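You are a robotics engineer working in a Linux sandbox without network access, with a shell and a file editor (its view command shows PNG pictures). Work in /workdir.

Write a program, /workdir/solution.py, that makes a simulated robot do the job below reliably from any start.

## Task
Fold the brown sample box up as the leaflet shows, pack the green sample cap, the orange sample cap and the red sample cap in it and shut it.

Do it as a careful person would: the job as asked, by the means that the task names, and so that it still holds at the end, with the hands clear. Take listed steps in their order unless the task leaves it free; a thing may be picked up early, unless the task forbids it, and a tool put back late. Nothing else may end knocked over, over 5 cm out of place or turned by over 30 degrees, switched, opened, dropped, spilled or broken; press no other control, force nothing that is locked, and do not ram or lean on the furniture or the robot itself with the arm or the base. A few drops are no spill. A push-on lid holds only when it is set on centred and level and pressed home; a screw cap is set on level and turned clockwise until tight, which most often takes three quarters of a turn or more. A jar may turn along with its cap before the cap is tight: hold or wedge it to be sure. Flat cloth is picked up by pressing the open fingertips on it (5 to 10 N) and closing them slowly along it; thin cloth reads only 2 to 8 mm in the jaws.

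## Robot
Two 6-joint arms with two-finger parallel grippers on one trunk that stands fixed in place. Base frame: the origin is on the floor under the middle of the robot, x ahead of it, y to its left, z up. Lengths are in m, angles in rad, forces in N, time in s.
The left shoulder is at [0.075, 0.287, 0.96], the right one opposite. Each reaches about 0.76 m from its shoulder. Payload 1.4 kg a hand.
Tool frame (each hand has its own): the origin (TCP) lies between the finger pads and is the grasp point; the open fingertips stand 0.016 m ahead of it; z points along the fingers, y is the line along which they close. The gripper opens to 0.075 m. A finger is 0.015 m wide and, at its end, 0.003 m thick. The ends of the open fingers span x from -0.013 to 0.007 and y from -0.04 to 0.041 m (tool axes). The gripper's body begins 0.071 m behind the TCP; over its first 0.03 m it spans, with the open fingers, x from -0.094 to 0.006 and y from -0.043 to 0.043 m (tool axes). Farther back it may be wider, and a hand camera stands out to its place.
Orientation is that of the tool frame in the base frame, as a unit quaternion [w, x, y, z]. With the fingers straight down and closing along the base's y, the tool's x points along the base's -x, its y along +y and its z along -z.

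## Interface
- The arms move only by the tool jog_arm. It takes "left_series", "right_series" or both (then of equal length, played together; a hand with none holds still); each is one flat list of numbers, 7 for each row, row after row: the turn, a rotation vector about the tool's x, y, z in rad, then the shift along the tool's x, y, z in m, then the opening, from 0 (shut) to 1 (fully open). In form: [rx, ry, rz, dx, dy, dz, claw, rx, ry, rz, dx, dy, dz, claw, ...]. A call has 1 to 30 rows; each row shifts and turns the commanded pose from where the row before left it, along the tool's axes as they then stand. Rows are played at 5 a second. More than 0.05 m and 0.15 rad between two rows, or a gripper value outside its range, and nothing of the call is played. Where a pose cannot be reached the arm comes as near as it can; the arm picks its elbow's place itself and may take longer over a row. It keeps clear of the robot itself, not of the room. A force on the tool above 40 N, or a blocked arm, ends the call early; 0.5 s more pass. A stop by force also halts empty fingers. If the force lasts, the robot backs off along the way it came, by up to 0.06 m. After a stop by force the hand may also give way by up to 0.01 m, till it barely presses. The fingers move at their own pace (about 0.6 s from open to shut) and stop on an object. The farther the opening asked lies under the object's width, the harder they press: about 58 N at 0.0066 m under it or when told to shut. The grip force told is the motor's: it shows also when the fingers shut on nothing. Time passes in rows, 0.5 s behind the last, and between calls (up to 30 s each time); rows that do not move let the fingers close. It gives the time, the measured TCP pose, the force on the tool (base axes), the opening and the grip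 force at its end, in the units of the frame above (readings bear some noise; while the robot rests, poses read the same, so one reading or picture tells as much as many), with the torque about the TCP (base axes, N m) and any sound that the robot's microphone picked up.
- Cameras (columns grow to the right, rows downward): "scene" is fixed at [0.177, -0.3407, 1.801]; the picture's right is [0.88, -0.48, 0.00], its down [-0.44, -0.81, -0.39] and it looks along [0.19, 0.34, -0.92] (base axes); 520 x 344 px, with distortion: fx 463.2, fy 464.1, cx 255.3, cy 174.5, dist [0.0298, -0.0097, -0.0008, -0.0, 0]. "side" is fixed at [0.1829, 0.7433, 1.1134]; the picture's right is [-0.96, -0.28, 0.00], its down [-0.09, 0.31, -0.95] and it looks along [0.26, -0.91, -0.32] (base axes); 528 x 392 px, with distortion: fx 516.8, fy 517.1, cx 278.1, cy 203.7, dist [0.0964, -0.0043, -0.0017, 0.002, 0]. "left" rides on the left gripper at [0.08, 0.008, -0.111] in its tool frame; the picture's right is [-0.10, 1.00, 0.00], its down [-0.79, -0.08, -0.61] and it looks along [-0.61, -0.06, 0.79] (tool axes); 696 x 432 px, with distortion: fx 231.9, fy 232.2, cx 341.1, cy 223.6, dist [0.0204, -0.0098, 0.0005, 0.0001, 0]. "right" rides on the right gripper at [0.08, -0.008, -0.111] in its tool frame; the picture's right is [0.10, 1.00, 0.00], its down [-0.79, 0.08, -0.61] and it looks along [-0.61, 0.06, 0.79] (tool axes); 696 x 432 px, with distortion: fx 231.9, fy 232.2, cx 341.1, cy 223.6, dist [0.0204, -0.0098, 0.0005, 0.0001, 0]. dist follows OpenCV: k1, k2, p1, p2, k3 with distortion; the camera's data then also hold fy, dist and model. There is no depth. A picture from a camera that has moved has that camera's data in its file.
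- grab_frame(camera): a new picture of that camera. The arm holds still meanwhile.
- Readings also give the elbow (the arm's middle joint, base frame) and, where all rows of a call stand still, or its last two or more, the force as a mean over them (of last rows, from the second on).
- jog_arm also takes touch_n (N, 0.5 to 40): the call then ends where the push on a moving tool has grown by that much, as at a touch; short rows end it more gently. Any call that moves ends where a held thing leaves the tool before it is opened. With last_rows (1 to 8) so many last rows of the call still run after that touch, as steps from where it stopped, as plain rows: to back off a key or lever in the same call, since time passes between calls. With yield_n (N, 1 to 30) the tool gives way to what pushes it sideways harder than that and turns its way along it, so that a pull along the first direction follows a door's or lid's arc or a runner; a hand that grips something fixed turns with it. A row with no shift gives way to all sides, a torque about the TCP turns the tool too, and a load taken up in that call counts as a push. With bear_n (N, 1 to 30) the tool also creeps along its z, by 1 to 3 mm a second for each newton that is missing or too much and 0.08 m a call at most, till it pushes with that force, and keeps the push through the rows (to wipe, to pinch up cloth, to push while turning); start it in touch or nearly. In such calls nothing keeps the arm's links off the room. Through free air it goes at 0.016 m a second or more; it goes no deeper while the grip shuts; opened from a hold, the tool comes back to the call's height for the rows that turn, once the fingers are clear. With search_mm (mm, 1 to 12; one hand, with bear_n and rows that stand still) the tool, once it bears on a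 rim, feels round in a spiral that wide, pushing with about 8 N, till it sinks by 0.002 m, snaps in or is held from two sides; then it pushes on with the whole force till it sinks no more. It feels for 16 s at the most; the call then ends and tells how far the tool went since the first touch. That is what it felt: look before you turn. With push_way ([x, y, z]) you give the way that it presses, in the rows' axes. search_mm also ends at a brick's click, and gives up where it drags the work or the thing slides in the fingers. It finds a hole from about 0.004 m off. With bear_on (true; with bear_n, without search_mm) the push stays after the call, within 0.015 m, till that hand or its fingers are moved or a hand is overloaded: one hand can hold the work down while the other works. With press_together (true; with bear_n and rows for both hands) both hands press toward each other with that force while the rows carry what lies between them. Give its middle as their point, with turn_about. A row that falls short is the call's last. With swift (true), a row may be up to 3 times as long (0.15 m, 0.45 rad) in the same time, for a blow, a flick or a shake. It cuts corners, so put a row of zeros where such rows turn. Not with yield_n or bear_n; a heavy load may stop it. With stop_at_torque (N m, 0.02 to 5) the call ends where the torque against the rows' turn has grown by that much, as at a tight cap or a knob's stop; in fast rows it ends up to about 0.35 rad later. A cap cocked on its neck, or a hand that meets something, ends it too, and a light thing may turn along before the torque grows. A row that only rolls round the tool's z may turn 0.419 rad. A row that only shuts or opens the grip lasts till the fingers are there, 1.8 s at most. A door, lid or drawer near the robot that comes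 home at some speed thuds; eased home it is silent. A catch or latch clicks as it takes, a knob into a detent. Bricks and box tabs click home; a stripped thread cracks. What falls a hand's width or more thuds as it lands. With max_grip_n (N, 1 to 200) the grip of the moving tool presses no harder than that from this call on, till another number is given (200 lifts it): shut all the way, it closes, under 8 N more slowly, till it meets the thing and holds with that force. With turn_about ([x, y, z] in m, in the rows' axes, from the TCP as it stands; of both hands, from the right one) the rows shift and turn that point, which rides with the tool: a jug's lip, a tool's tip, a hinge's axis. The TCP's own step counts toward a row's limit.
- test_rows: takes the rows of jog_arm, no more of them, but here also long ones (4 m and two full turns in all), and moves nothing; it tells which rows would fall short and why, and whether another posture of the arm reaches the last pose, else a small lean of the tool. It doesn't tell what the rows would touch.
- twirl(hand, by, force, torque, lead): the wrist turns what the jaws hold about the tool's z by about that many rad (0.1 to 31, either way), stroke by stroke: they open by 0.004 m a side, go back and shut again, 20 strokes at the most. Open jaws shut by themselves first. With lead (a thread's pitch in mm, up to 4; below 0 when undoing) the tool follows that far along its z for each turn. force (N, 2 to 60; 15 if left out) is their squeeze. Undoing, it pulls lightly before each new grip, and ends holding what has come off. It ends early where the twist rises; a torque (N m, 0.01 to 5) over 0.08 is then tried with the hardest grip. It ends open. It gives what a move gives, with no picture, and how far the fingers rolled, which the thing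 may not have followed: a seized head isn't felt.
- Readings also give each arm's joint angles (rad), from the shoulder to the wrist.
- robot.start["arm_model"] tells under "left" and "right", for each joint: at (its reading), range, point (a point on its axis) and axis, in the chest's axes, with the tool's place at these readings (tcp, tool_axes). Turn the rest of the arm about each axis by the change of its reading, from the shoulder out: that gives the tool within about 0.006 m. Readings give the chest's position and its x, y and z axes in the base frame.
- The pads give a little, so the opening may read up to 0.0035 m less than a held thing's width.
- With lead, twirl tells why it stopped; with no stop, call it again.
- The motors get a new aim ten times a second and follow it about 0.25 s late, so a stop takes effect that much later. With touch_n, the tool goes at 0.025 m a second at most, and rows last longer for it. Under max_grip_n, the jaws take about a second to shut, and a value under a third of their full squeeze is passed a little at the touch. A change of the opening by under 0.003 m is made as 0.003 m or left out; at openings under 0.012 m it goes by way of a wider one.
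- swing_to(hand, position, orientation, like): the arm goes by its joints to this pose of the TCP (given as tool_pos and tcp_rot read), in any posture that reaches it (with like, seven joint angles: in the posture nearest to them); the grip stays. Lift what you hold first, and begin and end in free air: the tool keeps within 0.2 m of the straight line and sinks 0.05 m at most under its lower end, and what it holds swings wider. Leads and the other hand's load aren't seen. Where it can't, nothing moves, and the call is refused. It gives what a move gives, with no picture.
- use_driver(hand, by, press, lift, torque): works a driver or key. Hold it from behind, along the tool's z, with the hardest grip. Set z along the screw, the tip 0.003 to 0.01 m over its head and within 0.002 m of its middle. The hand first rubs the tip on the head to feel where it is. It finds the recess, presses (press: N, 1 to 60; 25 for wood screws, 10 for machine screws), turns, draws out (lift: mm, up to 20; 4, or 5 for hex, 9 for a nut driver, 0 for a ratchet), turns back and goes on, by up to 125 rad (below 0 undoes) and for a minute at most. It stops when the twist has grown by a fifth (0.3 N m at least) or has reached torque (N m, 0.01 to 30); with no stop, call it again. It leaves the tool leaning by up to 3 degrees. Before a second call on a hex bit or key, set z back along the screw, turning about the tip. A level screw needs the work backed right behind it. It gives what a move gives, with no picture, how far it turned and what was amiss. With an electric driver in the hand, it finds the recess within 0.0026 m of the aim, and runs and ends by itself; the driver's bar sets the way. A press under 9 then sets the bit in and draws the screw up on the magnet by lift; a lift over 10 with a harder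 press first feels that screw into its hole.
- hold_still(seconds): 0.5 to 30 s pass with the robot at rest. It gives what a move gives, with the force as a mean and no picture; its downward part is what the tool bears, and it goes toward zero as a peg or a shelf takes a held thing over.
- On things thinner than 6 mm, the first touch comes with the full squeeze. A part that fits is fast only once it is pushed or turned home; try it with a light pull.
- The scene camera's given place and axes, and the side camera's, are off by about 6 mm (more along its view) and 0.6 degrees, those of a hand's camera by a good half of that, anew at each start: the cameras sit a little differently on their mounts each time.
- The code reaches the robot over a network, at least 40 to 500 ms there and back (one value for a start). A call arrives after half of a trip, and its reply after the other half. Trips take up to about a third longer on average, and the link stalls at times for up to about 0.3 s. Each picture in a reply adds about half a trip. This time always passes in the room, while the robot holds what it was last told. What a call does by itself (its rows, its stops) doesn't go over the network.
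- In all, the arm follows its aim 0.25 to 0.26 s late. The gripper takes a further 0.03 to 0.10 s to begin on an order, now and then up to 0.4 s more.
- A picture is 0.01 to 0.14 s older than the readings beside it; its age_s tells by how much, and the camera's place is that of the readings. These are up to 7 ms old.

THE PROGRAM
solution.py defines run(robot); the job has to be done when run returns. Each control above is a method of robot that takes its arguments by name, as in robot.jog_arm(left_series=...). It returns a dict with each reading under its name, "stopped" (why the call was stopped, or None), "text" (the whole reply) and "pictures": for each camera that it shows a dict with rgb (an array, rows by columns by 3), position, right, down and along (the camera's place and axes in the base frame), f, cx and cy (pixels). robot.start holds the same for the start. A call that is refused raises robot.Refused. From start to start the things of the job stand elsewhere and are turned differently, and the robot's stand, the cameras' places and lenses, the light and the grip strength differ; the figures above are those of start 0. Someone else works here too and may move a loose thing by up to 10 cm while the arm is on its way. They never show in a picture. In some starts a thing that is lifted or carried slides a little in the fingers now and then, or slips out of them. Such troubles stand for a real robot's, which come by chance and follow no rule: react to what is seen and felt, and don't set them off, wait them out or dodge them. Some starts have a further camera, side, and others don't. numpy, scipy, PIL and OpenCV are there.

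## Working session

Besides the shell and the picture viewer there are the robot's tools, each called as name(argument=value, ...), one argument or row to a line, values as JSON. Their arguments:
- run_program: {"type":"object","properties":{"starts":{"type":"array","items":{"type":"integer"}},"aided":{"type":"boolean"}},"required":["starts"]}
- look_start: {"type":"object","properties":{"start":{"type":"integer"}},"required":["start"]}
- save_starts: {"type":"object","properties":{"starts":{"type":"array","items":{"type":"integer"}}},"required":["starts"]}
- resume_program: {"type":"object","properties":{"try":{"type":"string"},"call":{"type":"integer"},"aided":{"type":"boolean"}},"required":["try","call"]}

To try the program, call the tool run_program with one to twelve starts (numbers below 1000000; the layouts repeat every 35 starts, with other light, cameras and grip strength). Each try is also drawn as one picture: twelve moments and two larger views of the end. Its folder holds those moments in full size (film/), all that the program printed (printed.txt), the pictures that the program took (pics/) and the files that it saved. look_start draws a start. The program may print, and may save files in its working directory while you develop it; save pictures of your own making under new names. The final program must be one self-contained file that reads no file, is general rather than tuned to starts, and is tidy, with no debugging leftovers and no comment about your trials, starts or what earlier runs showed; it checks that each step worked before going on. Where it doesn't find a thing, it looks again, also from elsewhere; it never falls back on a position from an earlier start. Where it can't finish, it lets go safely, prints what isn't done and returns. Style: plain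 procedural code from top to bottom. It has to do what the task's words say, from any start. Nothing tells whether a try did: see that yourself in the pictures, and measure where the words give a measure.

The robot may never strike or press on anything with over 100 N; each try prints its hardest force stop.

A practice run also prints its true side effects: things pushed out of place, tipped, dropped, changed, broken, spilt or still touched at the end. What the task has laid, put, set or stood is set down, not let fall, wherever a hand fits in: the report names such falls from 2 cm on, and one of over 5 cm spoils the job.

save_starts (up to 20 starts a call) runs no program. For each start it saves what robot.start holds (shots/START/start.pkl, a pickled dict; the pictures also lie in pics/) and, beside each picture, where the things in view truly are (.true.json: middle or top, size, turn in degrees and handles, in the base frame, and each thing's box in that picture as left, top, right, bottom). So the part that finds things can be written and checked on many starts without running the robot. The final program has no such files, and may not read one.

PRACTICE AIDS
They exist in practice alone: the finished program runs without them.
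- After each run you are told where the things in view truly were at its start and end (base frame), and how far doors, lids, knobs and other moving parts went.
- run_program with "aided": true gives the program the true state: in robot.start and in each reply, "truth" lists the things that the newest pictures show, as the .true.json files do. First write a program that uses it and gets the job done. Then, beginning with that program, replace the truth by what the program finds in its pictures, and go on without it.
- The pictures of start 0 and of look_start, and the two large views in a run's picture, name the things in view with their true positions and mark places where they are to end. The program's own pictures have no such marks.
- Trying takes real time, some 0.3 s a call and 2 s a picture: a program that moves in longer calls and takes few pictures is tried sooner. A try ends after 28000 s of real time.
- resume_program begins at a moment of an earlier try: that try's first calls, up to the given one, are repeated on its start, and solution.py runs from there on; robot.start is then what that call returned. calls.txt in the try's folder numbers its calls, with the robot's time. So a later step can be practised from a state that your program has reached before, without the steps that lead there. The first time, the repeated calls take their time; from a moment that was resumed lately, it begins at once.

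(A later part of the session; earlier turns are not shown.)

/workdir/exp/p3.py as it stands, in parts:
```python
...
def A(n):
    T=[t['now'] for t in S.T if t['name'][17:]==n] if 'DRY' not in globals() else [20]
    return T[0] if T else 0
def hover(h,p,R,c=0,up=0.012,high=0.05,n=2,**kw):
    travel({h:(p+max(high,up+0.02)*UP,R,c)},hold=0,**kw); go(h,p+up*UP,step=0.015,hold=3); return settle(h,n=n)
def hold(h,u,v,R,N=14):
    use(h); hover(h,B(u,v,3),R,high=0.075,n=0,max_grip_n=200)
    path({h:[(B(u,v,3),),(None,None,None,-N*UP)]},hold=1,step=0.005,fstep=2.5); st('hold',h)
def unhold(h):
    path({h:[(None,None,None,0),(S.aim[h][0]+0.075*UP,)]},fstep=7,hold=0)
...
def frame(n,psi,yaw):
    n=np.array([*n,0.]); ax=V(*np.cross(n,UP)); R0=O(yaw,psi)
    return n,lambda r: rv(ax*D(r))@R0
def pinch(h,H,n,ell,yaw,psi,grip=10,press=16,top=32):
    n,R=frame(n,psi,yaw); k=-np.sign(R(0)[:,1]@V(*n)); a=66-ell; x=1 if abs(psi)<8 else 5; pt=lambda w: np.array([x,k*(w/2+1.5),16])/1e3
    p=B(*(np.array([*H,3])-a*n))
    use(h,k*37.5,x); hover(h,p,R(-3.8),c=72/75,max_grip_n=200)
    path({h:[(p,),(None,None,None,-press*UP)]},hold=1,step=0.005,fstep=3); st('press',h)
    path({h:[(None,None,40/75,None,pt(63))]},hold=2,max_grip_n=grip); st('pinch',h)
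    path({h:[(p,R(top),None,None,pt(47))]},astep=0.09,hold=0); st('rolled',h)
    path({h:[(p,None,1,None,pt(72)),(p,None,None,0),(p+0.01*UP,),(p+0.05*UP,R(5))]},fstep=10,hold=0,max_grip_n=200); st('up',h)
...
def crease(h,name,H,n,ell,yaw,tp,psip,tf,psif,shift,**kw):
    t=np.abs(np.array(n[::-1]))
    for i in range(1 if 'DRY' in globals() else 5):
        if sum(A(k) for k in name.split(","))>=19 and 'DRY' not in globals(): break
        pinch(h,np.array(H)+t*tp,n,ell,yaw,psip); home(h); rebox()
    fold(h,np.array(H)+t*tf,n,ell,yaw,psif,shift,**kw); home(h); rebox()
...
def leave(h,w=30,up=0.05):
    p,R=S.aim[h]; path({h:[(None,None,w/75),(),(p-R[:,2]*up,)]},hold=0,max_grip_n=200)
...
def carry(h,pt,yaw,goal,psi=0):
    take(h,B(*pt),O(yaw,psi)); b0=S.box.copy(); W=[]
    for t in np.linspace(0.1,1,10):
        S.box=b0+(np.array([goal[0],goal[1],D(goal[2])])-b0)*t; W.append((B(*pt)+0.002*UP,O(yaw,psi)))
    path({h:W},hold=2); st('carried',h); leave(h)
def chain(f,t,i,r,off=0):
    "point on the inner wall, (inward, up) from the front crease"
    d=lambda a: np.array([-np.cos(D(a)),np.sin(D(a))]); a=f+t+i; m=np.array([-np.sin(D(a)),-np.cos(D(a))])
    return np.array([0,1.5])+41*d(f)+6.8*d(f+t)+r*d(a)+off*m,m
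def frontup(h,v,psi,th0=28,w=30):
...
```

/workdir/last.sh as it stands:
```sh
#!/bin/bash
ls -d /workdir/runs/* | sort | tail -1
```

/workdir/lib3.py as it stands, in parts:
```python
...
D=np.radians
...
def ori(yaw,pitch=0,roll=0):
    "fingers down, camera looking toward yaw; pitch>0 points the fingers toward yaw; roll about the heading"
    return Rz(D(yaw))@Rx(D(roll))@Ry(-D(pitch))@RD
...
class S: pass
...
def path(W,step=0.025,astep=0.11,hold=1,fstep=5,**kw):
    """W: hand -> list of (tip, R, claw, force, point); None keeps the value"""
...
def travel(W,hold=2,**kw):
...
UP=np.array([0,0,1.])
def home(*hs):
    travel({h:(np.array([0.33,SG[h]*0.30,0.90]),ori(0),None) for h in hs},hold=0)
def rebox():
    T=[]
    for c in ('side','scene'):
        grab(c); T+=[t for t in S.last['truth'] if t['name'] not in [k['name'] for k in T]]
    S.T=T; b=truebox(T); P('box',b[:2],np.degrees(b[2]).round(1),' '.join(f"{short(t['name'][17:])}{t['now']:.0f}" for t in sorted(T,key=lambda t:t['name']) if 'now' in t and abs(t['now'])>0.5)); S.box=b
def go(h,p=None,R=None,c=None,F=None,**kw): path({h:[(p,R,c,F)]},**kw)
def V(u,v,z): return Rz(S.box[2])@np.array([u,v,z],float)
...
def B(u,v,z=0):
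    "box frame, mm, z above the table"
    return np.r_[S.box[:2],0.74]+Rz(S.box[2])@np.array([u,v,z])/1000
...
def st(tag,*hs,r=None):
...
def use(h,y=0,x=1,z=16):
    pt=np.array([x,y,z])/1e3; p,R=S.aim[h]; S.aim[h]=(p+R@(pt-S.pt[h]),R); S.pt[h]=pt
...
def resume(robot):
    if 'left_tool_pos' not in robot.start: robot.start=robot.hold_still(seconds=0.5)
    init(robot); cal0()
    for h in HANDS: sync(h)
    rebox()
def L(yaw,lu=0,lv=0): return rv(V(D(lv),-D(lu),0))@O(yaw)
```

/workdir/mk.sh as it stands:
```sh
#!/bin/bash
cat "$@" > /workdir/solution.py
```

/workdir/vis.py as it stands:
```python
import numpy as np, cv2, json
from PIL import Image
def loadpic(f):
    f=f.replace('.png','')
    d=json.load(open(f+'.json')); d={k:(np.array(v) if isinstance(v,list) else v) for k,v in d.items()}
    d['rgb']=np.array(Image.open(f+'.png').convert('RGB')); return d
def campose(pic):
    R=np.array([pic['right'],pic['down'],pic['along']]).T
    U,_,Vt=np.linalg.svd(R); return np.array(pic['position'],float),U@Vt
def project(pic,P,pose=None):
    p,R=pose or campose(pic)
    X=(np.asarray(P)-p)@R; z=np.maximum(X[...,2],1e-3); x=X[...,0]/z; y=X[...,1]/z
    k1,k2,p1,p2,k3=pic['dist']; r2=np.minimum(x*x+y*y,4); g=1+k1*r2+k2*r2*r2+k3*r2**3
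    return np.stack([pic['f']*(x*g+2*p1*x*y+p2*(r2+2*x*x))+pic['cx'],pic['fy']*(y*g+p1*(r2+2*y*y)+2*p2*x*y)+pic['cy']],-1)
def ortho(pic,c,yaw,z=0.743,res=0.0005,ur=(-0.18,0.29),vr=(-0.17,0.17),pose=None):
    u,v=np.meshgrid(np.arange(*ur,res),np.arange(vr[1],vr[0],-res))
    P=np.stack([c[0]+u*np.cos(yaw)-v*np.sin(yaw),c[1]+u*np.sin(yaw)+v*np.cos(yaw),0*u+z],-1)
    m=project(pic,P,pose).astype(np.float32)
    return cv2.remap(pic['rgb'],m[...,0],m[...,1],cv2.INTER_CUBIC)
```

View /workdir/v/all2.png

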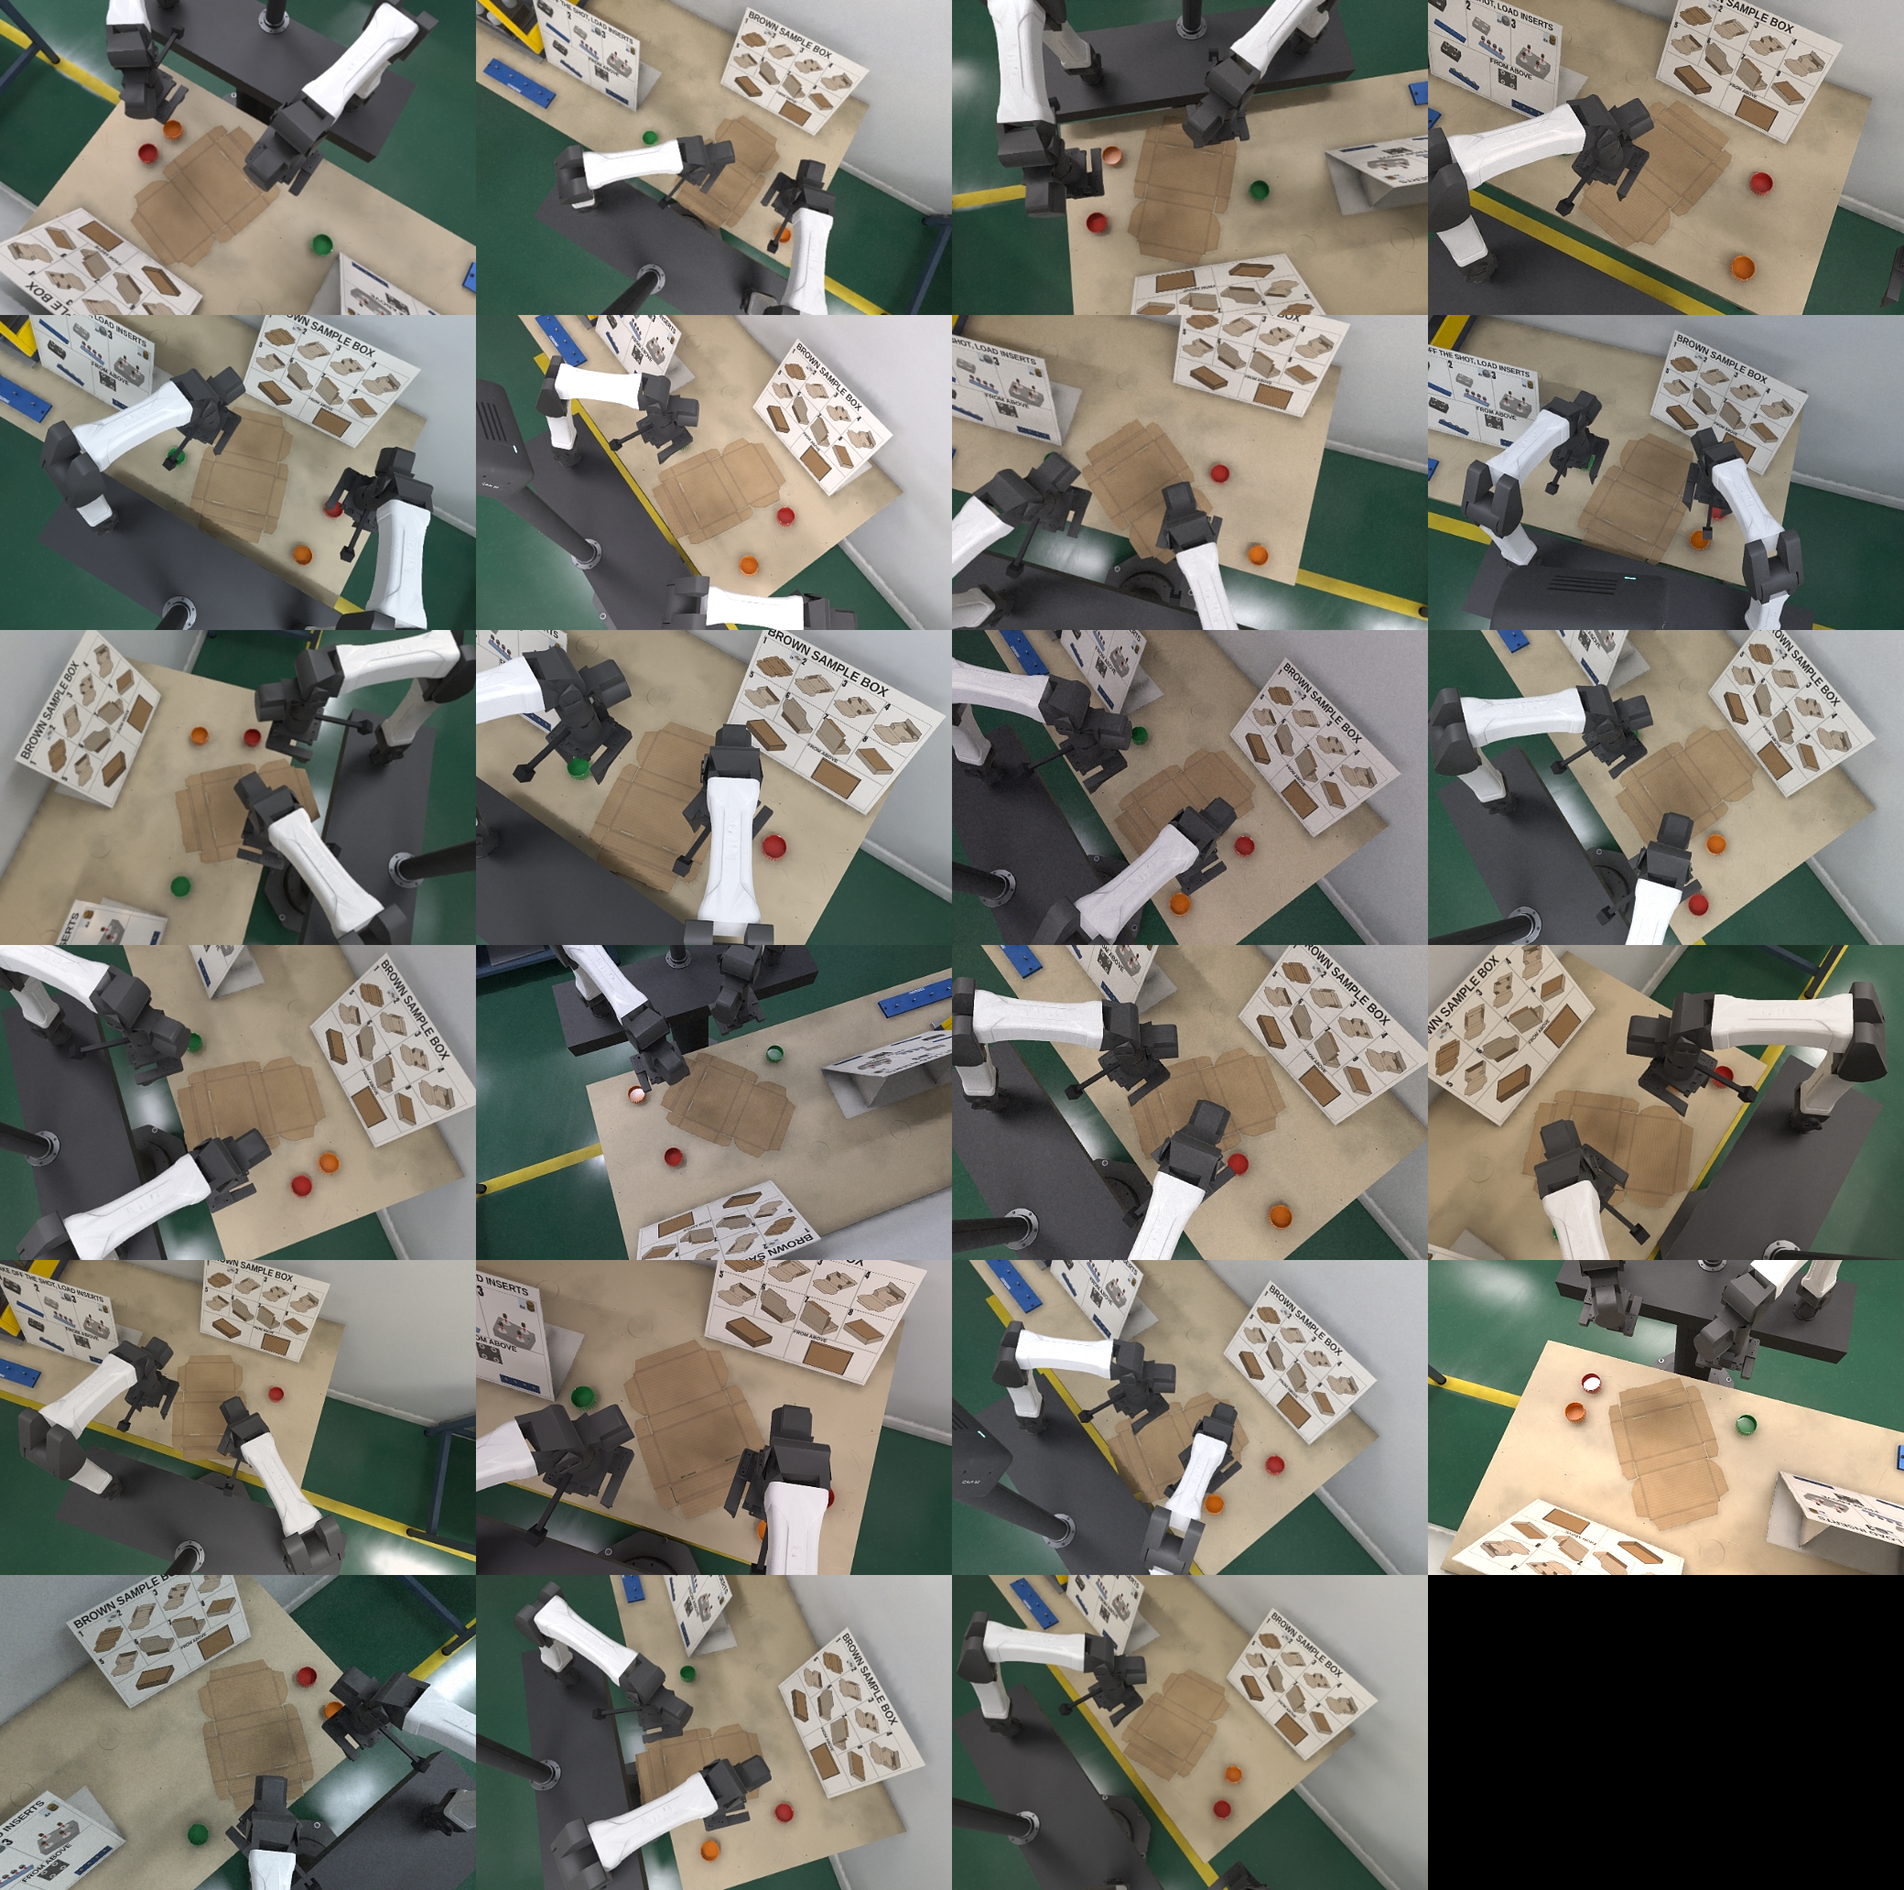

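```bash
cd /workdir; cat > t.py <<'EOF'
from vis import *
import glob
O=[]
for s in range(35):
    pic=loadpic(glob.glob(f'shots/{s}/pics/*scene.png')[0])
    o=ortho(pic,(0,0),np.pi/2*0,z=0.74,res=0.005,ur=(0.05,0.85),vr=(-0.65,0.65))
    o=np.ascontiguousarray(np.rot90(o))
    for x in (0.2,0.4,0.6): cv2.line(o,(0,int((0.85-x)/0.005)),(259,int((0.85-x)/0.005)),(0,255,255),1)
    for y in (-0.4,0,0.4): cv2.line(o,(int((0.65-y)/0.005),0),(int((0.65-y)/0.005),159),(0,255,255),1)
    cv2.putText(o,str(s),(3,14),0,0.5,(255,0,0),2); O.append(o)
O.append(0*o)
Image.fromarray(np.vstack([np.hstack(O[i:i+6]) for i in range(0,36,6)])).save('v/a.png')
EOF
python3 t.py
```

```text
(no output)
```

View /workdir/v/a.png

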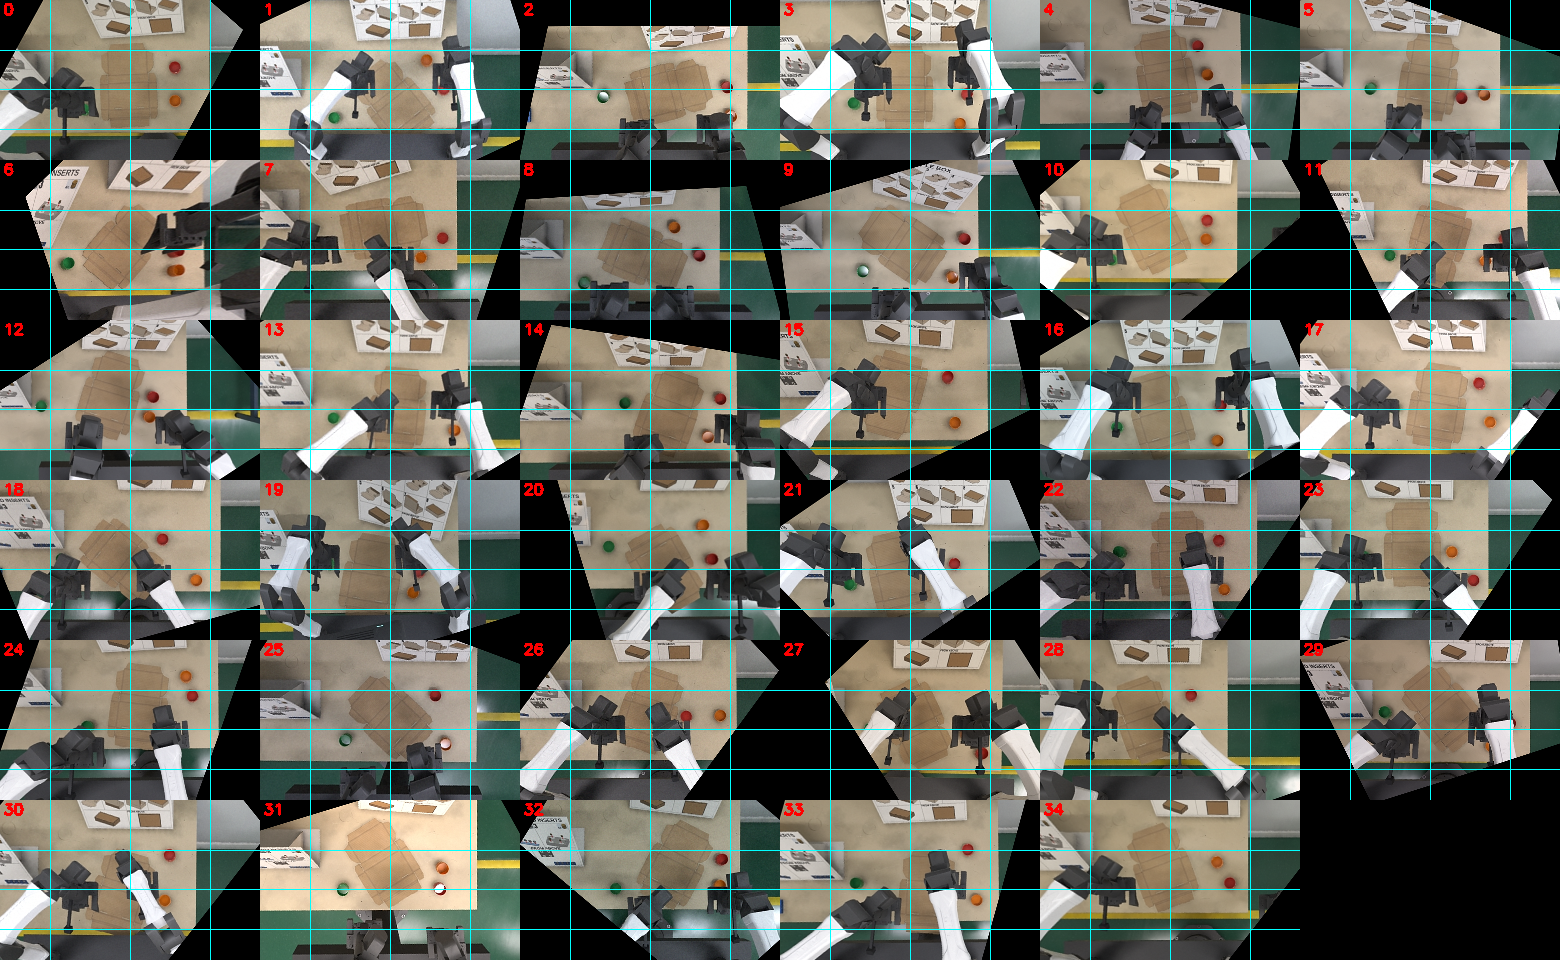

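```bash
cd /workdir; cat > exp/e30.py <<'EOF'
def movecap(h,a,b,yaw0,yaw1,p0=0,p1=0):
    use(h); a=np.r_[a,0.749]; b=np.r_[b,0.750]
    travel({h:(a+0.06*UP,ori(yaw0,p0),1)})
    go(h,a,step=0.015,hold=2)
    go(h,c=0,hold=3,max_grip_n=12); st('grip',h)
    path({h:[(a+0.04*UP,),(b+0.04*UP,ori(yaw1,p1)),(b,)]},hold=2)
    go(h,c=1,hold=2,max_grip_n=200); go(h,b+0.06*UP)
def run(robot):
    resume(robot)
    movecap('right',(0.459,-0.331),(0.235,-0.33),0,-20); movecap('right',(0.515,-0.219),(0.315,-0.355),10,0,8); home('right')
    for h,s in (('left',1),('right',-1)):
        carry(h,(0,s*102,22),0,(0.33,s*0.07,0),psi=0); home(h); rebox()
        if 'DRY' in globals(): S.box=np.array([0.33,s*0.07,0])
        crease(h,h+' lid wing',(170,s*97),(0,s),32.5,0,-15,13,0,28,45)
EOF
./mk.sh lib3.py exp/p3.py exp/e30.py; python3 dry.py 0.378 0.014 2
```

```text
grip       t23 arms 413 plate 13 table 86 joint 27
fork       t76 arms 474 plate 184 table 14 joint 32
grip       t78 arms 479 plate 184 table -2 joint 31  <<<
over       t84 arms 251 plate 184 table 8 joint 22  <<<
back       t96 arms 251 plate 184 table 8 joint 22  <<<
fork       t144 arms 492 plate 184 table 15 joint 33
grip       t146 arms 497 plate 184 table -2 joint 32  <<<
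over       t152 arms 260 plate 184 table 9 joint 21  <<<
back       t164 arms 260 plate 184 table 9 joint 21  <<<
dry ok 168
```

resume_program(
  try="032_start0",
  call=143,
  aided=true,
)

```text
start 0: the program ran to its end; ended at 678 s after 165 calls; force stops 0; side effects: none; picture: runs/040_start0/film.png
truly, at the start (base frame, m): brown sample box middle [0.378, 0.014, 0.741], turned -88.0 degrees; sample cap middle [0.31, 0.229, 0.753], turned -104.0 degrees; brown sample box inside top [0.38, 0.014, 0.743], turned -88.0 degrees; sample cap middle [0.351, -0.22, 0.753], turned 77.0 degrees; sample cap middle [0.515, -0.219, 0.753], turned 14.0 degrees; brown sample box left front ear middle [0.285, 0.133, 0.741], turned to 0.0 degrees (shut 90.0, open 0.0); brown sample box wall top middle [0.267, 0.01, 0.741], turned to -0.0 degrees (shut 90.0, open 0.0); brown sample box inner wall middle [0.244, 0.009, 0.741], turned to 0.0 degrees (shut 90.0, open 0.0); brown sample box front wall middle [0.291, 0.011, 0.741], turned to -0.0 degrees (shut 90.0, open 0.0); brown sample box left side middle [0.374, 0.136, 0.741], turned to 0.0 degrees (shut 90.0, open 0.0); brown sample box right front ear middle [0.294, -0.111, 0.741], turned to 0.0 degrees (shut 90.0, open 0.0); brown sample box left back ear middle [0.46, 0.139, 0.741], turned to 0.0 degrees (shut 90.0, open 0.0); brown sample box back wall middle [0.465, 0.017, 0.741], turned to -0.0 degrees (shut 90.0, open 0.0); brown sample box right side middle [0.383, -0.108, 0.741], turned to 0.0 degrees (shut 90.0, open 0.0); brown sample box right back ear middle [0.469, -0.104, 0.741], turned to 0.0 degrees (shut 90.0, open 0.0); brown sample box left lid wing middle [0.546, 0.133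, 0.741], turned to 0.0 degrees (shut 90.0, open 0.0)
truly, at the end (base frame, m): brown sample box middle [0.323, -0.089, 0.742], turned -89.0 degrees; sample cap middle [0.248, 0.419, 0.753], turned -133.0 degrees; brown sample box inside top [0.325, -0.089, 0.743], turned -89.0 degrees; sample cap middle [0.226, -0.33, 0.753], turned 57.0 degrees; sample cap middle [0.309, -0.353, 0.753], turned 6.0 degrees; brown sample box right side middle [0.325, -0.191, 0.762], turned to 88.3 degrees (shut 90.0, open 0.0); brown sample box right back ear middle [0.39, -0.166, 0.763], turned to 85.7 degrees (shut 90.0, open 0.0); brown sample box right front ear middle [0.261, -0.166, 0.763], turned to 89.9 degrees (shut 90.0, open 0.0); brown sample box right lid wing middle [0.497, -0.182, 0.757], turned to 89.5 degrees (shut 90.0, open 0.0); brown sample box front wall middle [0.236, -0.09, 0.741], turned to 0.0 degrees (shut 90.0, open 0.0); brown sample box back wall middle [0.41, -0.087, 0.742], turned to -0.0 degrees (shut 90.0, open 0.0); brown sample box wall top middle [0.212, -0.091, 0.742], turned to 0.9 degrees (shut 90.0, open 0.0); brown sample box inner wall middle [0.189, -0.091, 0.742], turned to -0.0 degrees (shut 90.0, open 0.0); brown sample box lid middle [0.492, -0.085, 0.742], turned to -0.0 degrees (shut 90.0, open 0.0); brown sample box left side middle [0.321, 0.014, 0.762], turned to 88.0 degrees (shut 90.0, open 0.0); brown sample box left front ear middle [0.259, -0.013, 0.763], turned to 90.7 degrees (shut 90.0, open 0.0)
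truly, parts that move: brown sample box left front ear turns from 90 (shut) to 0 (open) degrees: 0 at the start, 0 to 91 on the way, 90.7 at the end; brown sample box wall top turns from 90 (shut) to 0 (open) degrees: -0 at the start, -0 to 1 on the way, 0.9 at the end; brown sample box inner wall turns from 90 (shut) to 0 (open) degrees: 0 at the start, 0 to 0 on the way, -0 at the end; brown sample box front wall turns from 90 (shut) to 0 (open) degrees: -0 at the start, -0 to 0.1 on the way, 0 at the end; brown sample box left side turns from 90 (shut) to 0 (open) degrees: 0 at the start, 0 to 89.9 on the way, 88 at the end; brown sample box right front ear turns from 90 (shut) to 0 (open) degrees: 0 at the start, 0 to 90.2 on the way, 89.9 at the end; brown sample box left back ear turns from 90 (shut) to 0 (open) degrees: 0 at the start, 0 to 84.4 on the way, 84.1 at the end; brown sample box back wall turns from 90 (shut) to 0 (open) degrees: -0 at the start, -0.3 to 0.2 on the way, -0 at the end
```

```bash
cd /workdir; cat $(./last.sh)/out.txt | cut -c1-200
```

```text
box [0.3689 0.0152] 2.3 LBE84 LFE91 LS85 RBE86 RFE90 RS89 WT1
grip       t352 r[  76.6 -351.8    8. ] e[ 0.7 -2.2 -1. ] r[-0.3 -0.4  0. ] w56 g14 F[0. 0. 2.] LBE84 LFE91 LS85 RBE86 RFE90 RS89 WT1 box[0. 0.] 0.0
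grip       t367 r[ 136.3 -239.2    8.9] e[-0.1  0.7 -0.1] r[ 0.2 -0.4  0.2] w56 g14 F[-1. -0.  2.] LBE84 LFE91 LS85 RBE86 RFE90 RS89 box[-0.  0.] -0.1
take       t385 l[  0.5 100.9  22.2] e[ 0.5 -1.1  0.2] r[ 0.  -0.   0.4] w2 g35 F[ 1. -0.  3.] LBE84 LFE91 LS90 RBE86 RFE90 WT1 box[ 1. -0.] 1.2
carried    t388 l[  1.5 102.   23.6] e[ 1.5 -0.  -0.4] r[0.1 0.2 0.3] w2 g35 F[ 3. -2. -2.] LBE84 LFE91 LS90 RBE86 RFE90 WT1 box[ 2. -1.] 0.9
box [0.3316 0.0692] 0.9 LBE84 LFE91 LS89 RBE86 RFE90 RS89 WT1
press      t400 l[151.1  66.2  -0.4] e[-3.9  2.7 -3.4] r[ 2.1  0.3 -0.5] w72 g0 F[ 2. -4. 18.] LBE84 LFE91 LS89 RBE86 RS88 box[0. 0.] 0.0
pinch      t402 l[150.9  69.7  -0.7] e[-4.1  6.2 -3.7] r[ 2.1  0.4 -0.5] w61 g11 F[-3.  1. 17.] LBE84 LFE91 LS88 RBE86 RS88 box[0. 4.] 0.2
rolled     t404 l[152.1  64.7  -1.4] e[-2.9  1.2 -4.4] r[-0.3  1.3 -0.5] w39 g0 F[-4.  4. 17.] LBE84 LFE91 LS88 RBE86 RS88 box[1. 4.] 0.3
up         t407 l[155.3  66.1  51.7] e[ 0.3  2.6 -1.3] r[1.  0.5 0.4] w74 g0 F[ 6. -3.  0.] LBE84 LFE91 LS88 RBE86 RS88 box[1. 4.] 0.2
box [0.3322 0.0732] 1.0 LBE84 LFE91 LS88 RBE86 RFE90 RS88 WT1
press      t421 l[152.3  65.5  -1.1] e[-2.7  2.  -4.1] r[ 2.  -0.2 -0.3] w71 g0 F[ 0. -3. 20.] LBE84 LFE91 LS88 RBE86 RS88 box[ 0. -0.] 0.0
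pinch      t422 l[152.3  70.   -1. ] e[-2.7  6.5 -4. ] r[ 2.2  0.6 -0.1] w62 g9 F[-3.  1. 17.] LBE84 LFE91 LS88 RBE86 RS88 box[0. 3.] 0.3
rolled     t425 l[152.7  63.2  -1.8] e[-2.3 -0.3 -4.8] r[-0.6  1.1 -0.2] w39 g0 F[-1.  1. 15.] LBE84 LFE91 LS88 RBE86 RS88 box[1. 3.] 0.1
up         t428 l[154.   70.8  46.7] e[-1.   7.3 -6.3] r[2.  0.2 0.6] w75 g0 F[ 5. -3.  0.] LBE84 LFE91 LS88 RBE86 RS88 box[1. 3.] 0.1
box [0.333  0.0766] 1.2 LBE84 LFE91 LS88 RFE90 RS88 WT1
press      t439 l[148.7  68.   -1.2] e[-6.3  4.5 -4.2] r[ 2.2  0.9 -0.1] w72 g0 F[-0. -1. 19.] LBE84 LFE91 LS88 RBE86 RS88 box[-0.  0.] 0.0
pinch      t440 l[149.2  69.1  -0.8] e[-5.8  5.6 -3.8] r[ 2.   1.2 -0.2] w62 g2 F[-4.  1. 18.] LBE84 LFE91 LLW1 LS88 RBE86 RS88 box[0. 3.] 0.3
rolled     t442 l[150.3  65.2  -1. ] e[-4.7  1.7 -4. ] r[-0.4  1.9 -0.7] w41 g0 F[-4.  3. 17.] LBE84 LFE91 LLW1 LS88 RBE86 RS88 box[1. 4.] 0.3
up         t445 l[154.5  71.4  50.2] e[-0.5  7.9 -2.8] r[2.2 0.4 0.9] w75 g0 F[ 5. -2. -0.] LBE84 LFE91 LLW1 LS88 RBE86 RS88 box[0. 3.] 0.2
box [0.3334 0.0796] 1.4 LBE84 LFE91 LLW1 LS88 RFE90 RS88 WT1
press      t459 l[152.   66.2  -0.9] e[-3.   2.7 -3.9] r[ 2.1  0.  -0. ] w72 g0 F[-1. -3. 18.] LBE84 LFE91 LLW1 LS88 RBE86 RS88 box[ 0. -0.] 0.0
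pinch      t461 l[151.7  69.4  -1.5] e[-3.3  5.9 -4.5] r[ 2.2  0.7 -0.1] w63 g7 F[-3.  1. 17.] LBE84 LFE91 LLW1 LS88 RBE86 RS88 box[0. 3.] 0.3
rolled     t463 l[153.1  63.6  -1.5] e[-1.9  0.1 -4.5] r[-0.4  1.  -0.2] w39 g0 F[-4.  3. 15.] LBE84 LFE91 LLW1 LS88 RBE86 RS88 box[1. 5.] 0.3
up         t466 l[156.   70.2  53.9] e[1.  6.7 0.9] r[ 1.9 -0.2  0.7] w75 g0 F[ 5. -1. -0.] LBE84 LFE91 LLW1 LS88 RBE86 RS88 box[1. 4.] 0.3
box [0.3342 0.0838] 1.7 LBE84 LFE91 LLW1 LS88 RFE90 RS88 WT1
press      t477 l[152.3  67.3  -1. ] e[-2.7  3.8 -4. ] r[2.2 0.3 0. ] w71 g0 F[-3. -1. 20.] LBE84 LFE91 LLW1 LS88 RBE86 RS88 box[-0.  0.] -0.0
pinch      t478 l[152.3  69.5  -0.8] e[-2.7  6.  -3.8] r[2.1 1.1 0. ] w60 g7 F[-3.  0. 18.] LBE84 LFE91 LLW1 LS88 RBE86 RS88 box[0. 3.] 0.2
rolled     t481 l[153.1  66.9  -1.1] e[-1.9  3.4 -4.1] r[ 0.3  1.4 -0.3] w41 g0 F[-4.  2. 16.] LBE84 LFE91 LLW12 LS88 RBE86 RS88 box[0. 3.] 0.2
up         t484 l[158.2  68.2  55.2] e[3.2 4.7 2.2] r[ 1.6 -0.3  0.5] w75 g0 F[ 6. -1. -0.] LBE84 LFE91 LLW12 LS88 RBE86 RS88 box[0. 3.] 0.0
box [0.3342 0.0868] 1.7 LBE84 LFE91 LLW12 LS88 RS88 WT1
  !! 490.3 ['the left forearm leant on something, up to 5 N']
  !! 492.7 ['the left forearm leant on something, up to 6 N']
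  !! 494.2 ['the left forearm leant on something, up to 6 N']
before     t496 l[169.7 137.    8.7] e[-0.3 -0.5  1.7] r[-0.2  0.5 -0. ] w30 g0 F[-1. -2. -2.] LBE84 LFE91 LLW12 LS88 RBE86 RS88 box[0. 0.] 0.0
fork       t498 l[167.9 118.9   2.4] e[-2.1  0.9 -2.1] r[-0.   0.7 -0. ] w30 g1 F[1. 1. 1.] LBE84 LFE91 LLW12 LS88 RBE86 RS88 box[ 0. -1.] -0.3
grip       t501 l[167.4 112.9  12.4] e[-2.6 -5.1  7.9] r[-1.8 -0.1 -1.1] w2 g58 F[-3. -2.  5.] LBE84 LFE91 LLW20 LS88 RBE86 RS88 box[-3. -4.] -1.4
over       t507 l[171.4 125.1  16. ] e[ 1.4 -0.1  4.1] r[ 0.6  0.1 -0.5] w2 g58 F[-3.  5.  4.] LBE84 LFE91 LLW150 LS88 RBE86 RLW1 RS88 box[ 5. 51.] 1.4
back       t520 l[175.3  99.9  28.6] e[5.3 2.9 6.6] r[ 0.9 -0.7  0.2] w2 g58 F[ 4.  0. -0.] LBE84 LFE91 LLW90 LS88 RBE86 RLW1 RS88 box[7. 3.] 0.5
free       t522 l[174.2  96.1  65.2] e[ 4.2 -0.9  2.7] r[-0.4 -0.9 -0.3] w30 g0 F[-1.  1. -2.] LBE84 LFE91 LLW90 LS88 RBE86 RLW1 RS88 box[7. 2.] 0.5
box [0.3412 0.0886] 2.2 LBE84 LFE91 LLW90 LS88 RFE90 RS88 WT1
take       t535 r[  -0.2 -102.1   20. ] e[-0.2 -0.1 -2. ] r[-0.   0.1 -0.4] w2 g36 F[-0. -0.  2.] LBE84 LFE91 LS88 RBE86 RFE90 RLW1 RS90 WT1 box[ 0. -1.] -0.2
carried    t538 r[  -0.8 -101.8   23.1] e[-0.8  0.2 -0.9] r[-0.   0.2  0.2] w2 g36 F[ 4.  2. -2.] LBE84 LFE91 RBE86 RFE90 RLW1 RS89 WT1 box[-1. -1.] 0.3 z3 tilt1
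box [ 0.3286 -0.0708] 0.2 LBE84 LFE91 LS88 RBE86 RFE90 RLW1 RS89 WT1
press      t553 r[150.  -68.7  -0.4] e[-5.  -5.2 -3.4] r[-1.9  0.6  0. ] w71 g0 F[-1.  2. 20.] LBE84 LLW90 LS88 RBE86 RFE90 RLW1 RS89 box[0. 0.] -0.0
pinch      t555 r[149.6 -69.6  -0.7] e[-5.4 -6.1 -3.7] r[-1.7  1.4  0.1] w59 g2 F[-4. -1. 17.] LBE84 LLW90 LS88 RBE86 RFE90 RLW1 RS89 box[ 1. -3.] -0.0
rolled     t557 r[151.5 -66.   -1.9] e[-3.5 -2.5 -4.9] r[0.9 1.9 0.3] w40 g0 F[-5. -4. 15.] LBE84 LLW90 LS88 RBE86 RFE90 RS89 box[ 1. -4.] -0.2
up         t560 r[152.2 -70.1  52.4] e[-2.8 -6.6 -0.6] r[-1.7  0.4 -0.7] w74 g0 F[ 6.  2. -1.] LBE84 LLW90 LS88 RBE86 RFE90 RS89 box[ 1. -4.] -0.0
box [ 0.3296 -0.0748] 0.2 LBE84 LFE91 LS88 RBE86 RFE90 RS89 WT1
press      t574 r[150.9 -67.9  -0.8] e[-4.1 -4.4 -3.8] r[-1.9  0.2 -0. ] w74 g0 F[-3.  1. 19.] LBE84 LLW90 LS88 RBE86 RFE90 RS89 box[0. 0.] 0.0
pinch      t575 r[151.4 -68.7  -0.3] e[-3.6 -5.2 -3.3] r[-1.8  1.1 -0. ] w61 g8 F[-5. -1. 17.] LBE84 LLW90 LS88 RBE86 RFE90 RS88 box[ 1. -4.] -0.3
rolled     t578 r[152.3 -64.3  -1.6] e[-2.7 -0.8 -4.6] r[1.2 1.5 0.3] w42 g0 F[-3. -4. 14.] LBE84 LLW90 LS88 RBE86 RFE90 RS88 box[ 1. -4.] -0.4
up         t580 r[154.6 -70.4  52. ] e[-0.4 -6.9 -1. ] r[-1.9  0.  -0.8] w75 g0 F[6. 2. 0.] LBE84 LLW90 LS88 RBE86 RFE90 RS88 box[ 1. -4.] -0.4
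box [ 0.3304 -0.0788] -0.2 LBE84 LFE91 LS88 RBE86 RFE90 RS88 WT1
press      t593 r[151.1 -67.2  -0.8] e[-3.9 -3.7 -3.8] r[-1.9  0.4  0.3] w72 g0 F[-1.  2. 20.] LBE84 LLW90 LS88 RBE86 RFE90 RS88 box[-0.  0.] 0.0
pinch      t594 r[151.9 -69.1  -0.1] e[-3.1 -5.6 -3.1] r[-1.7  0.8  0.2] w59 g11 F[-4. -1. 18.] LBE84 LLW90 LS88 RBE86 RFE90 RLW1 RS88 box[ 0. -3.] -0.0
rolled     t597 r[152.5 -66.   -1.8] e[-2.5 -2.5 -4.8] r[0.9 1.9 0.6] w41 g0 F[-4. -4. 16.] LBE84 LLW90 LS88 RBE86 RFE90 RLW2 RS88 box[ 1. -4.] -0.1
up         t599 r[157.  -69.1  56. ] e[ 2.  -5.6  3. ] r[-1.7 -0.4 -0.7] w75 g0 F[ 5.  3. -0.] LBE84 LLW90 LS88 RBE86 RFE90 RLW3 RS88 box[ 1. -3.] 0.2
box [ 0.331  -0.0822] -0.0 LBE84 LFE91 LS88 RBE86 RFE90 RLW3 RS88 WT1
press      t612 r[151.7 -68.4  -0.6] e[-3.3 -4.9 -3.6] r[-1.9  0.2 -0.1] w72 g0 F[-2.  1. 18.] LBE84 LLW90 LS88 RBE86 RFE90 RLW3 RS88 box[-0.  0.] -0.0
pinch      t614 r[151.5 -68.6  -0.4] e[-3.5 -5.1 -3.4] r[-1.7  0.7 -0. ] w58 g10 F[-4. -1. 17.] LBE84 LLW90 LS88 RBE86 RFE90 RLW3 RS88 box[ 1. -3.] -0.3
rolled     t616 r[152.5 -65.3  -2. ] e[-2.5 -1.8 -5. ] r[0.8 1.5 0.5] w39 g0 F[-3. -4. 17.] LBE84 LLW90 LS88 RBE86 RFE90 RLW5 RS88 box[ 1. -3.] -0.3
up         t619 r[154.2 -70.5  52.6] e[-0.8 -7.  -0.4] r[-1.9  0.  -0.8] w75 g0 F[ 5.  1. -2.] LBE84 LLW90 LS88 RBE86 RFE90 RLW5 RS88 box[ 1. -3.] -0.3
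box [ 0.3316 -0.0854] -0.3 LBE84 LFE91 LS88 RBE86 RFE90 RLW5 RS88 WT1
press      t629 r[151.2 -67.    0.1] e[-3.8 -3.5 -2.9] r[-1.8  0.3  0. ] w72 g0 F[-1.  3. 19.] LBE84 LLW90 LS88 RBE86 RFE90 RLW5 RS88 box[0. 0.] 0.0
pinch      t631 r[150.9 -68.8  -0.4] e[-4.1 -5.3 -3.4] r[-1.8  1.  -0. ] w58 g10 F[-4. -1. 17.] LBE84 LLW90 LS88 RBE86 RFE90 RLW5 RS88 box[ 0. -3.] -0.2
rolled     t634 r[152.1 -71.3  -1.4] e[-2.9 -7.8 -4.4] r[-1.   1.1 -0.5] w40 g4 F[-0. -3. 14.] LBE84 LLW90 LS88 LF1 RBE86 RFE90 RLW57 RS88 box[-1. -0.] 0.7
up         t637 r[154.  -70.2  53. ] e[-1.  -6.7 -0. ] r[-1.7 -0.1 -0.6] w75 g0 F[ 6.  2. -1.] LBE84 LLW90 LS88 LF1 RBE86 RFE90 RLW29 RS88 box[-2.  1.] 0.9
box [ 0.33   -0.0844] 0.5 LBE84 LFE91 LS88 RBE86 RFE90 RLW29 RS88 WT1
before     t649 r[ 169.7 -138.     6.2] e[-0.3 -0.5 -0.8] r[-0.  -0.1 -0.1] w31 g0 F[-2.  1.  1.] LBE84 LLW90 LS88 LF1 RBE86 RFE90 RLW29 RS88 box[0. 0.] -0.0
fork       t651 r[ 168.  -118.6    5.9] e[-2.  -0.6  1.4] r[ 0.3 -0.1  0.1] w31 g0 F[ 2. -1.  0.] LBE84 LLW90 LS88 LF1 RBE86 RFE90 RLW29 RS88 box[0. 0.] -0.0
grip       t653 r[ 172.6 -113.8   13.7] e[2.6 4.2 9.2] r[ 1.2 -1.1  1.1] w2 g58 F[-3.  2.  4.] LBE84 LLW90 LS88 lid1 LF1 RBE86 RFE90 RLW26 RS88 box[-1. -4.] 1.4
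over       t659 r[ 171.4 -122.    11.8] e[ 1.4  3.2 -0.1] r[1.6 0.  0.1] w2 g58 F[-4. -5.  3.] LBE84 LLW90 LS88 LF1 RBE86 RFE90 RLW150 RS88 box[  0. -44.] -0.9
back       t672 r[167.  -98.6  21.7] e[-3.  -1.6 -0.3] r[-0.3  0.3  0.4] w2 g58 F[ 5.  2. -2.] LBE84 LLW90 LS88 lid-1 LF1 RBE86 RFE90 RLW91 RS88 box[-7. -5.] 0.5
free       t675 r[179.7 -93.8  70.5] e[9.7 3.2 8. ] r[ 1.1 -2.1  0.2] w30 g0 F[-1. -0. -1.] LBE84 LLW90 LS88 LF1 RBE86 RFE90 RLW90 RS88 box[-7. -4.] 0.7
box [ 0.3232 -0.0886] 1.2 LFE91 LS88 RBE86 RFE90 RLW90 RS88 WT1
```

```bash
cd /workdir
cat > exp/p4.py <<'EOF'
def rollover(h,v,psi,r=27):
    n,R=frame((-1,0),psi,-90); k=-np.sign(R(0)[:,1]@V(*n)); x=5; pt=lambda w: np.array([x,k*(w/2+1.5),16])/1e3
    def wp(f,t,i,lean,w,F,off=3):
        p,m=chain(f,t,i,r,off); return (B(-66.7+p[0],v,p[1]),R(-lean),w/75,-V(m[0],0,m[1])*F,pt(w))
    a=wp(52,16,0,50,45,0,14); use(h,k*24,x); go(h,a[0]+V(-0.02,0,0.04),a[1],a[2],hold=0); go(h,a[0],hold=2); st('start',h)
    path({h:[wp(55,20,0,50,45,0),wp(72,22,0,48,45,1.5),wp(90,25,0,45,45,3),wp(90,42,0,42,45,4.5),wp(90,60,0,38,45,4.5),wp(90,75,0,30,42,5),wp(90,90,0,22,40,5.5)]},step=0.01,hold=0); st('level',h)
    lo=lambda z,w,lean,F: (B(-66.7+w,v,z),R(-lean),w/75,-F*UP,pt(w))
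    path({h:[lo(36,35,12,7),lo(26,33,4,8),lo(16,32,0,8),lo(7,31,0,8)]},step=0.008,hold=2,max_grip_n=30); st('down',h)
    path({h:[lo(7,31,0,0),lo(13,31,0,-3)]},step=0.008,hold=2); st('lifted',h)
    path({h:[lo(13,w,0,0) for w in (26,21,16,10)]},step=0.008,hold=1); st('in',h)
    go(h,c=0,hold=3); st('squeezed',h)
    go(h,c=0,hold=2,max_grip_n=10); st('relaxed',h)
    for F in (12,18,24):
        go(h,F=-F*UP,fstep=3,hold=2); st('pull',h)
    go(h,F=0,hold=0); leave(h,w=35,up=0.06); st('free',h)
def latch(h):
    use(h,0,5); R=O(-90,12); Q=lambda z,u=-62: B(u,0,z)
    hover(h,Q(46),R,c=0,max_grip_n=200)
    path({h:[(Q(45),),(None,None,None,-22*UP)]},fstep=3,step=0.005,hold=2); st('press',h)
    go(h,F=0,hold=0); go(h,Q(80)); st('free',h)
EOF
cat > exp/e31.py <<'EOF'
def run(robot):
    resume(robot)
    carry('right',(0,-102,22),0,(0.38,-0.01,99),psi=12); home('right'); rebox()
    if 'DRY' in globals(): S.box=np.array([0.38,-0.01,D(97)])
    for i in range(6):
        pinch('right',(-111,10),(-1,0),43.5,-90,3); home('right'); rebox()
        if A('wall top')+A('inner wall')>=17: break
    hold('left',25,-25,L(-110,-38,-8),N=16)
    frontup('right',12,18); rollover('right',0,12); latch('right'); home('right'); unhold('left'); home('left'); rebox()
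    crease('left','lid flap',(230.5,0),(1,0),32,-90,0,0,-10,15,60)
EOF
./mk.sh lib3.py exp/p3.py exp/p4.py exp/e31.py; python3 dry.py 0.323 -0.089 1; tail -3 runs/040_start0/calls.txt
```

```text
hold       t47 arms 319 plate 89 table 8 joint 22  <<<
before     t53 arms 213 plate 89 table 8 joint 26  <<<
fork       t55 arms 185 plate 89 table 8 joint 27  <<<
grip       t57 arms 189 plate 89 table 3 joint 27  <<<
up         t62 arms 59 plate 89 table 8 joint 29  <<<
back       t71 arms 77 plate 89 table 8 joint 46  <<<
free       t73 arms 143 plate 89 table 8 joint 54  <<<
start      t77 arms 169 plate 89 table 8 joint 38  <<<
level      t81 arms 102 plate 89 table 8 joint 40  <<<
down       t85 arms 68 plate 89 table 8 joint 52  <<<
lifted     t87 arms 68 plate 89 table 8 joint 52  <<<
in         t89 arms 79 plate 89 table 8 joint 54  <<<
squeezed   t91 arms 84 plate 89 table 8 joint 55  <<<
relaxed    t93 arms 84 plate 89 table 8 joint 55  <<<
pull       t95 arms 82 plate 89 table 8 joint 55  <<<
pull       t97 arms 80 plate 89 table 8 joint 55  <<<
pull       t99 arms 80 plate 89 table 8 joint 56  <<<
free       t104 arms 80 plate 89 table 8 joint 44  <<<
press      t111 arms 82 plate 89 table 8 joint 38  <<<
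free       t115 arms 82 plate 89 table 8 joint 41  <<<
press      t131 arms 145 plate 83 table 8 joint 22  <<<
grip       t151 arms 536 plate 64 table 2 joint 25  <<<
over       t157 arms 296 plate 64 table 13 joint 19
back       t169 arms 296 plate 78 table 13 joint 19
dry ok 173
306 677.0 s jog_arm
307 677.4 s grab_frame
308 677.9 s grab_frame
```

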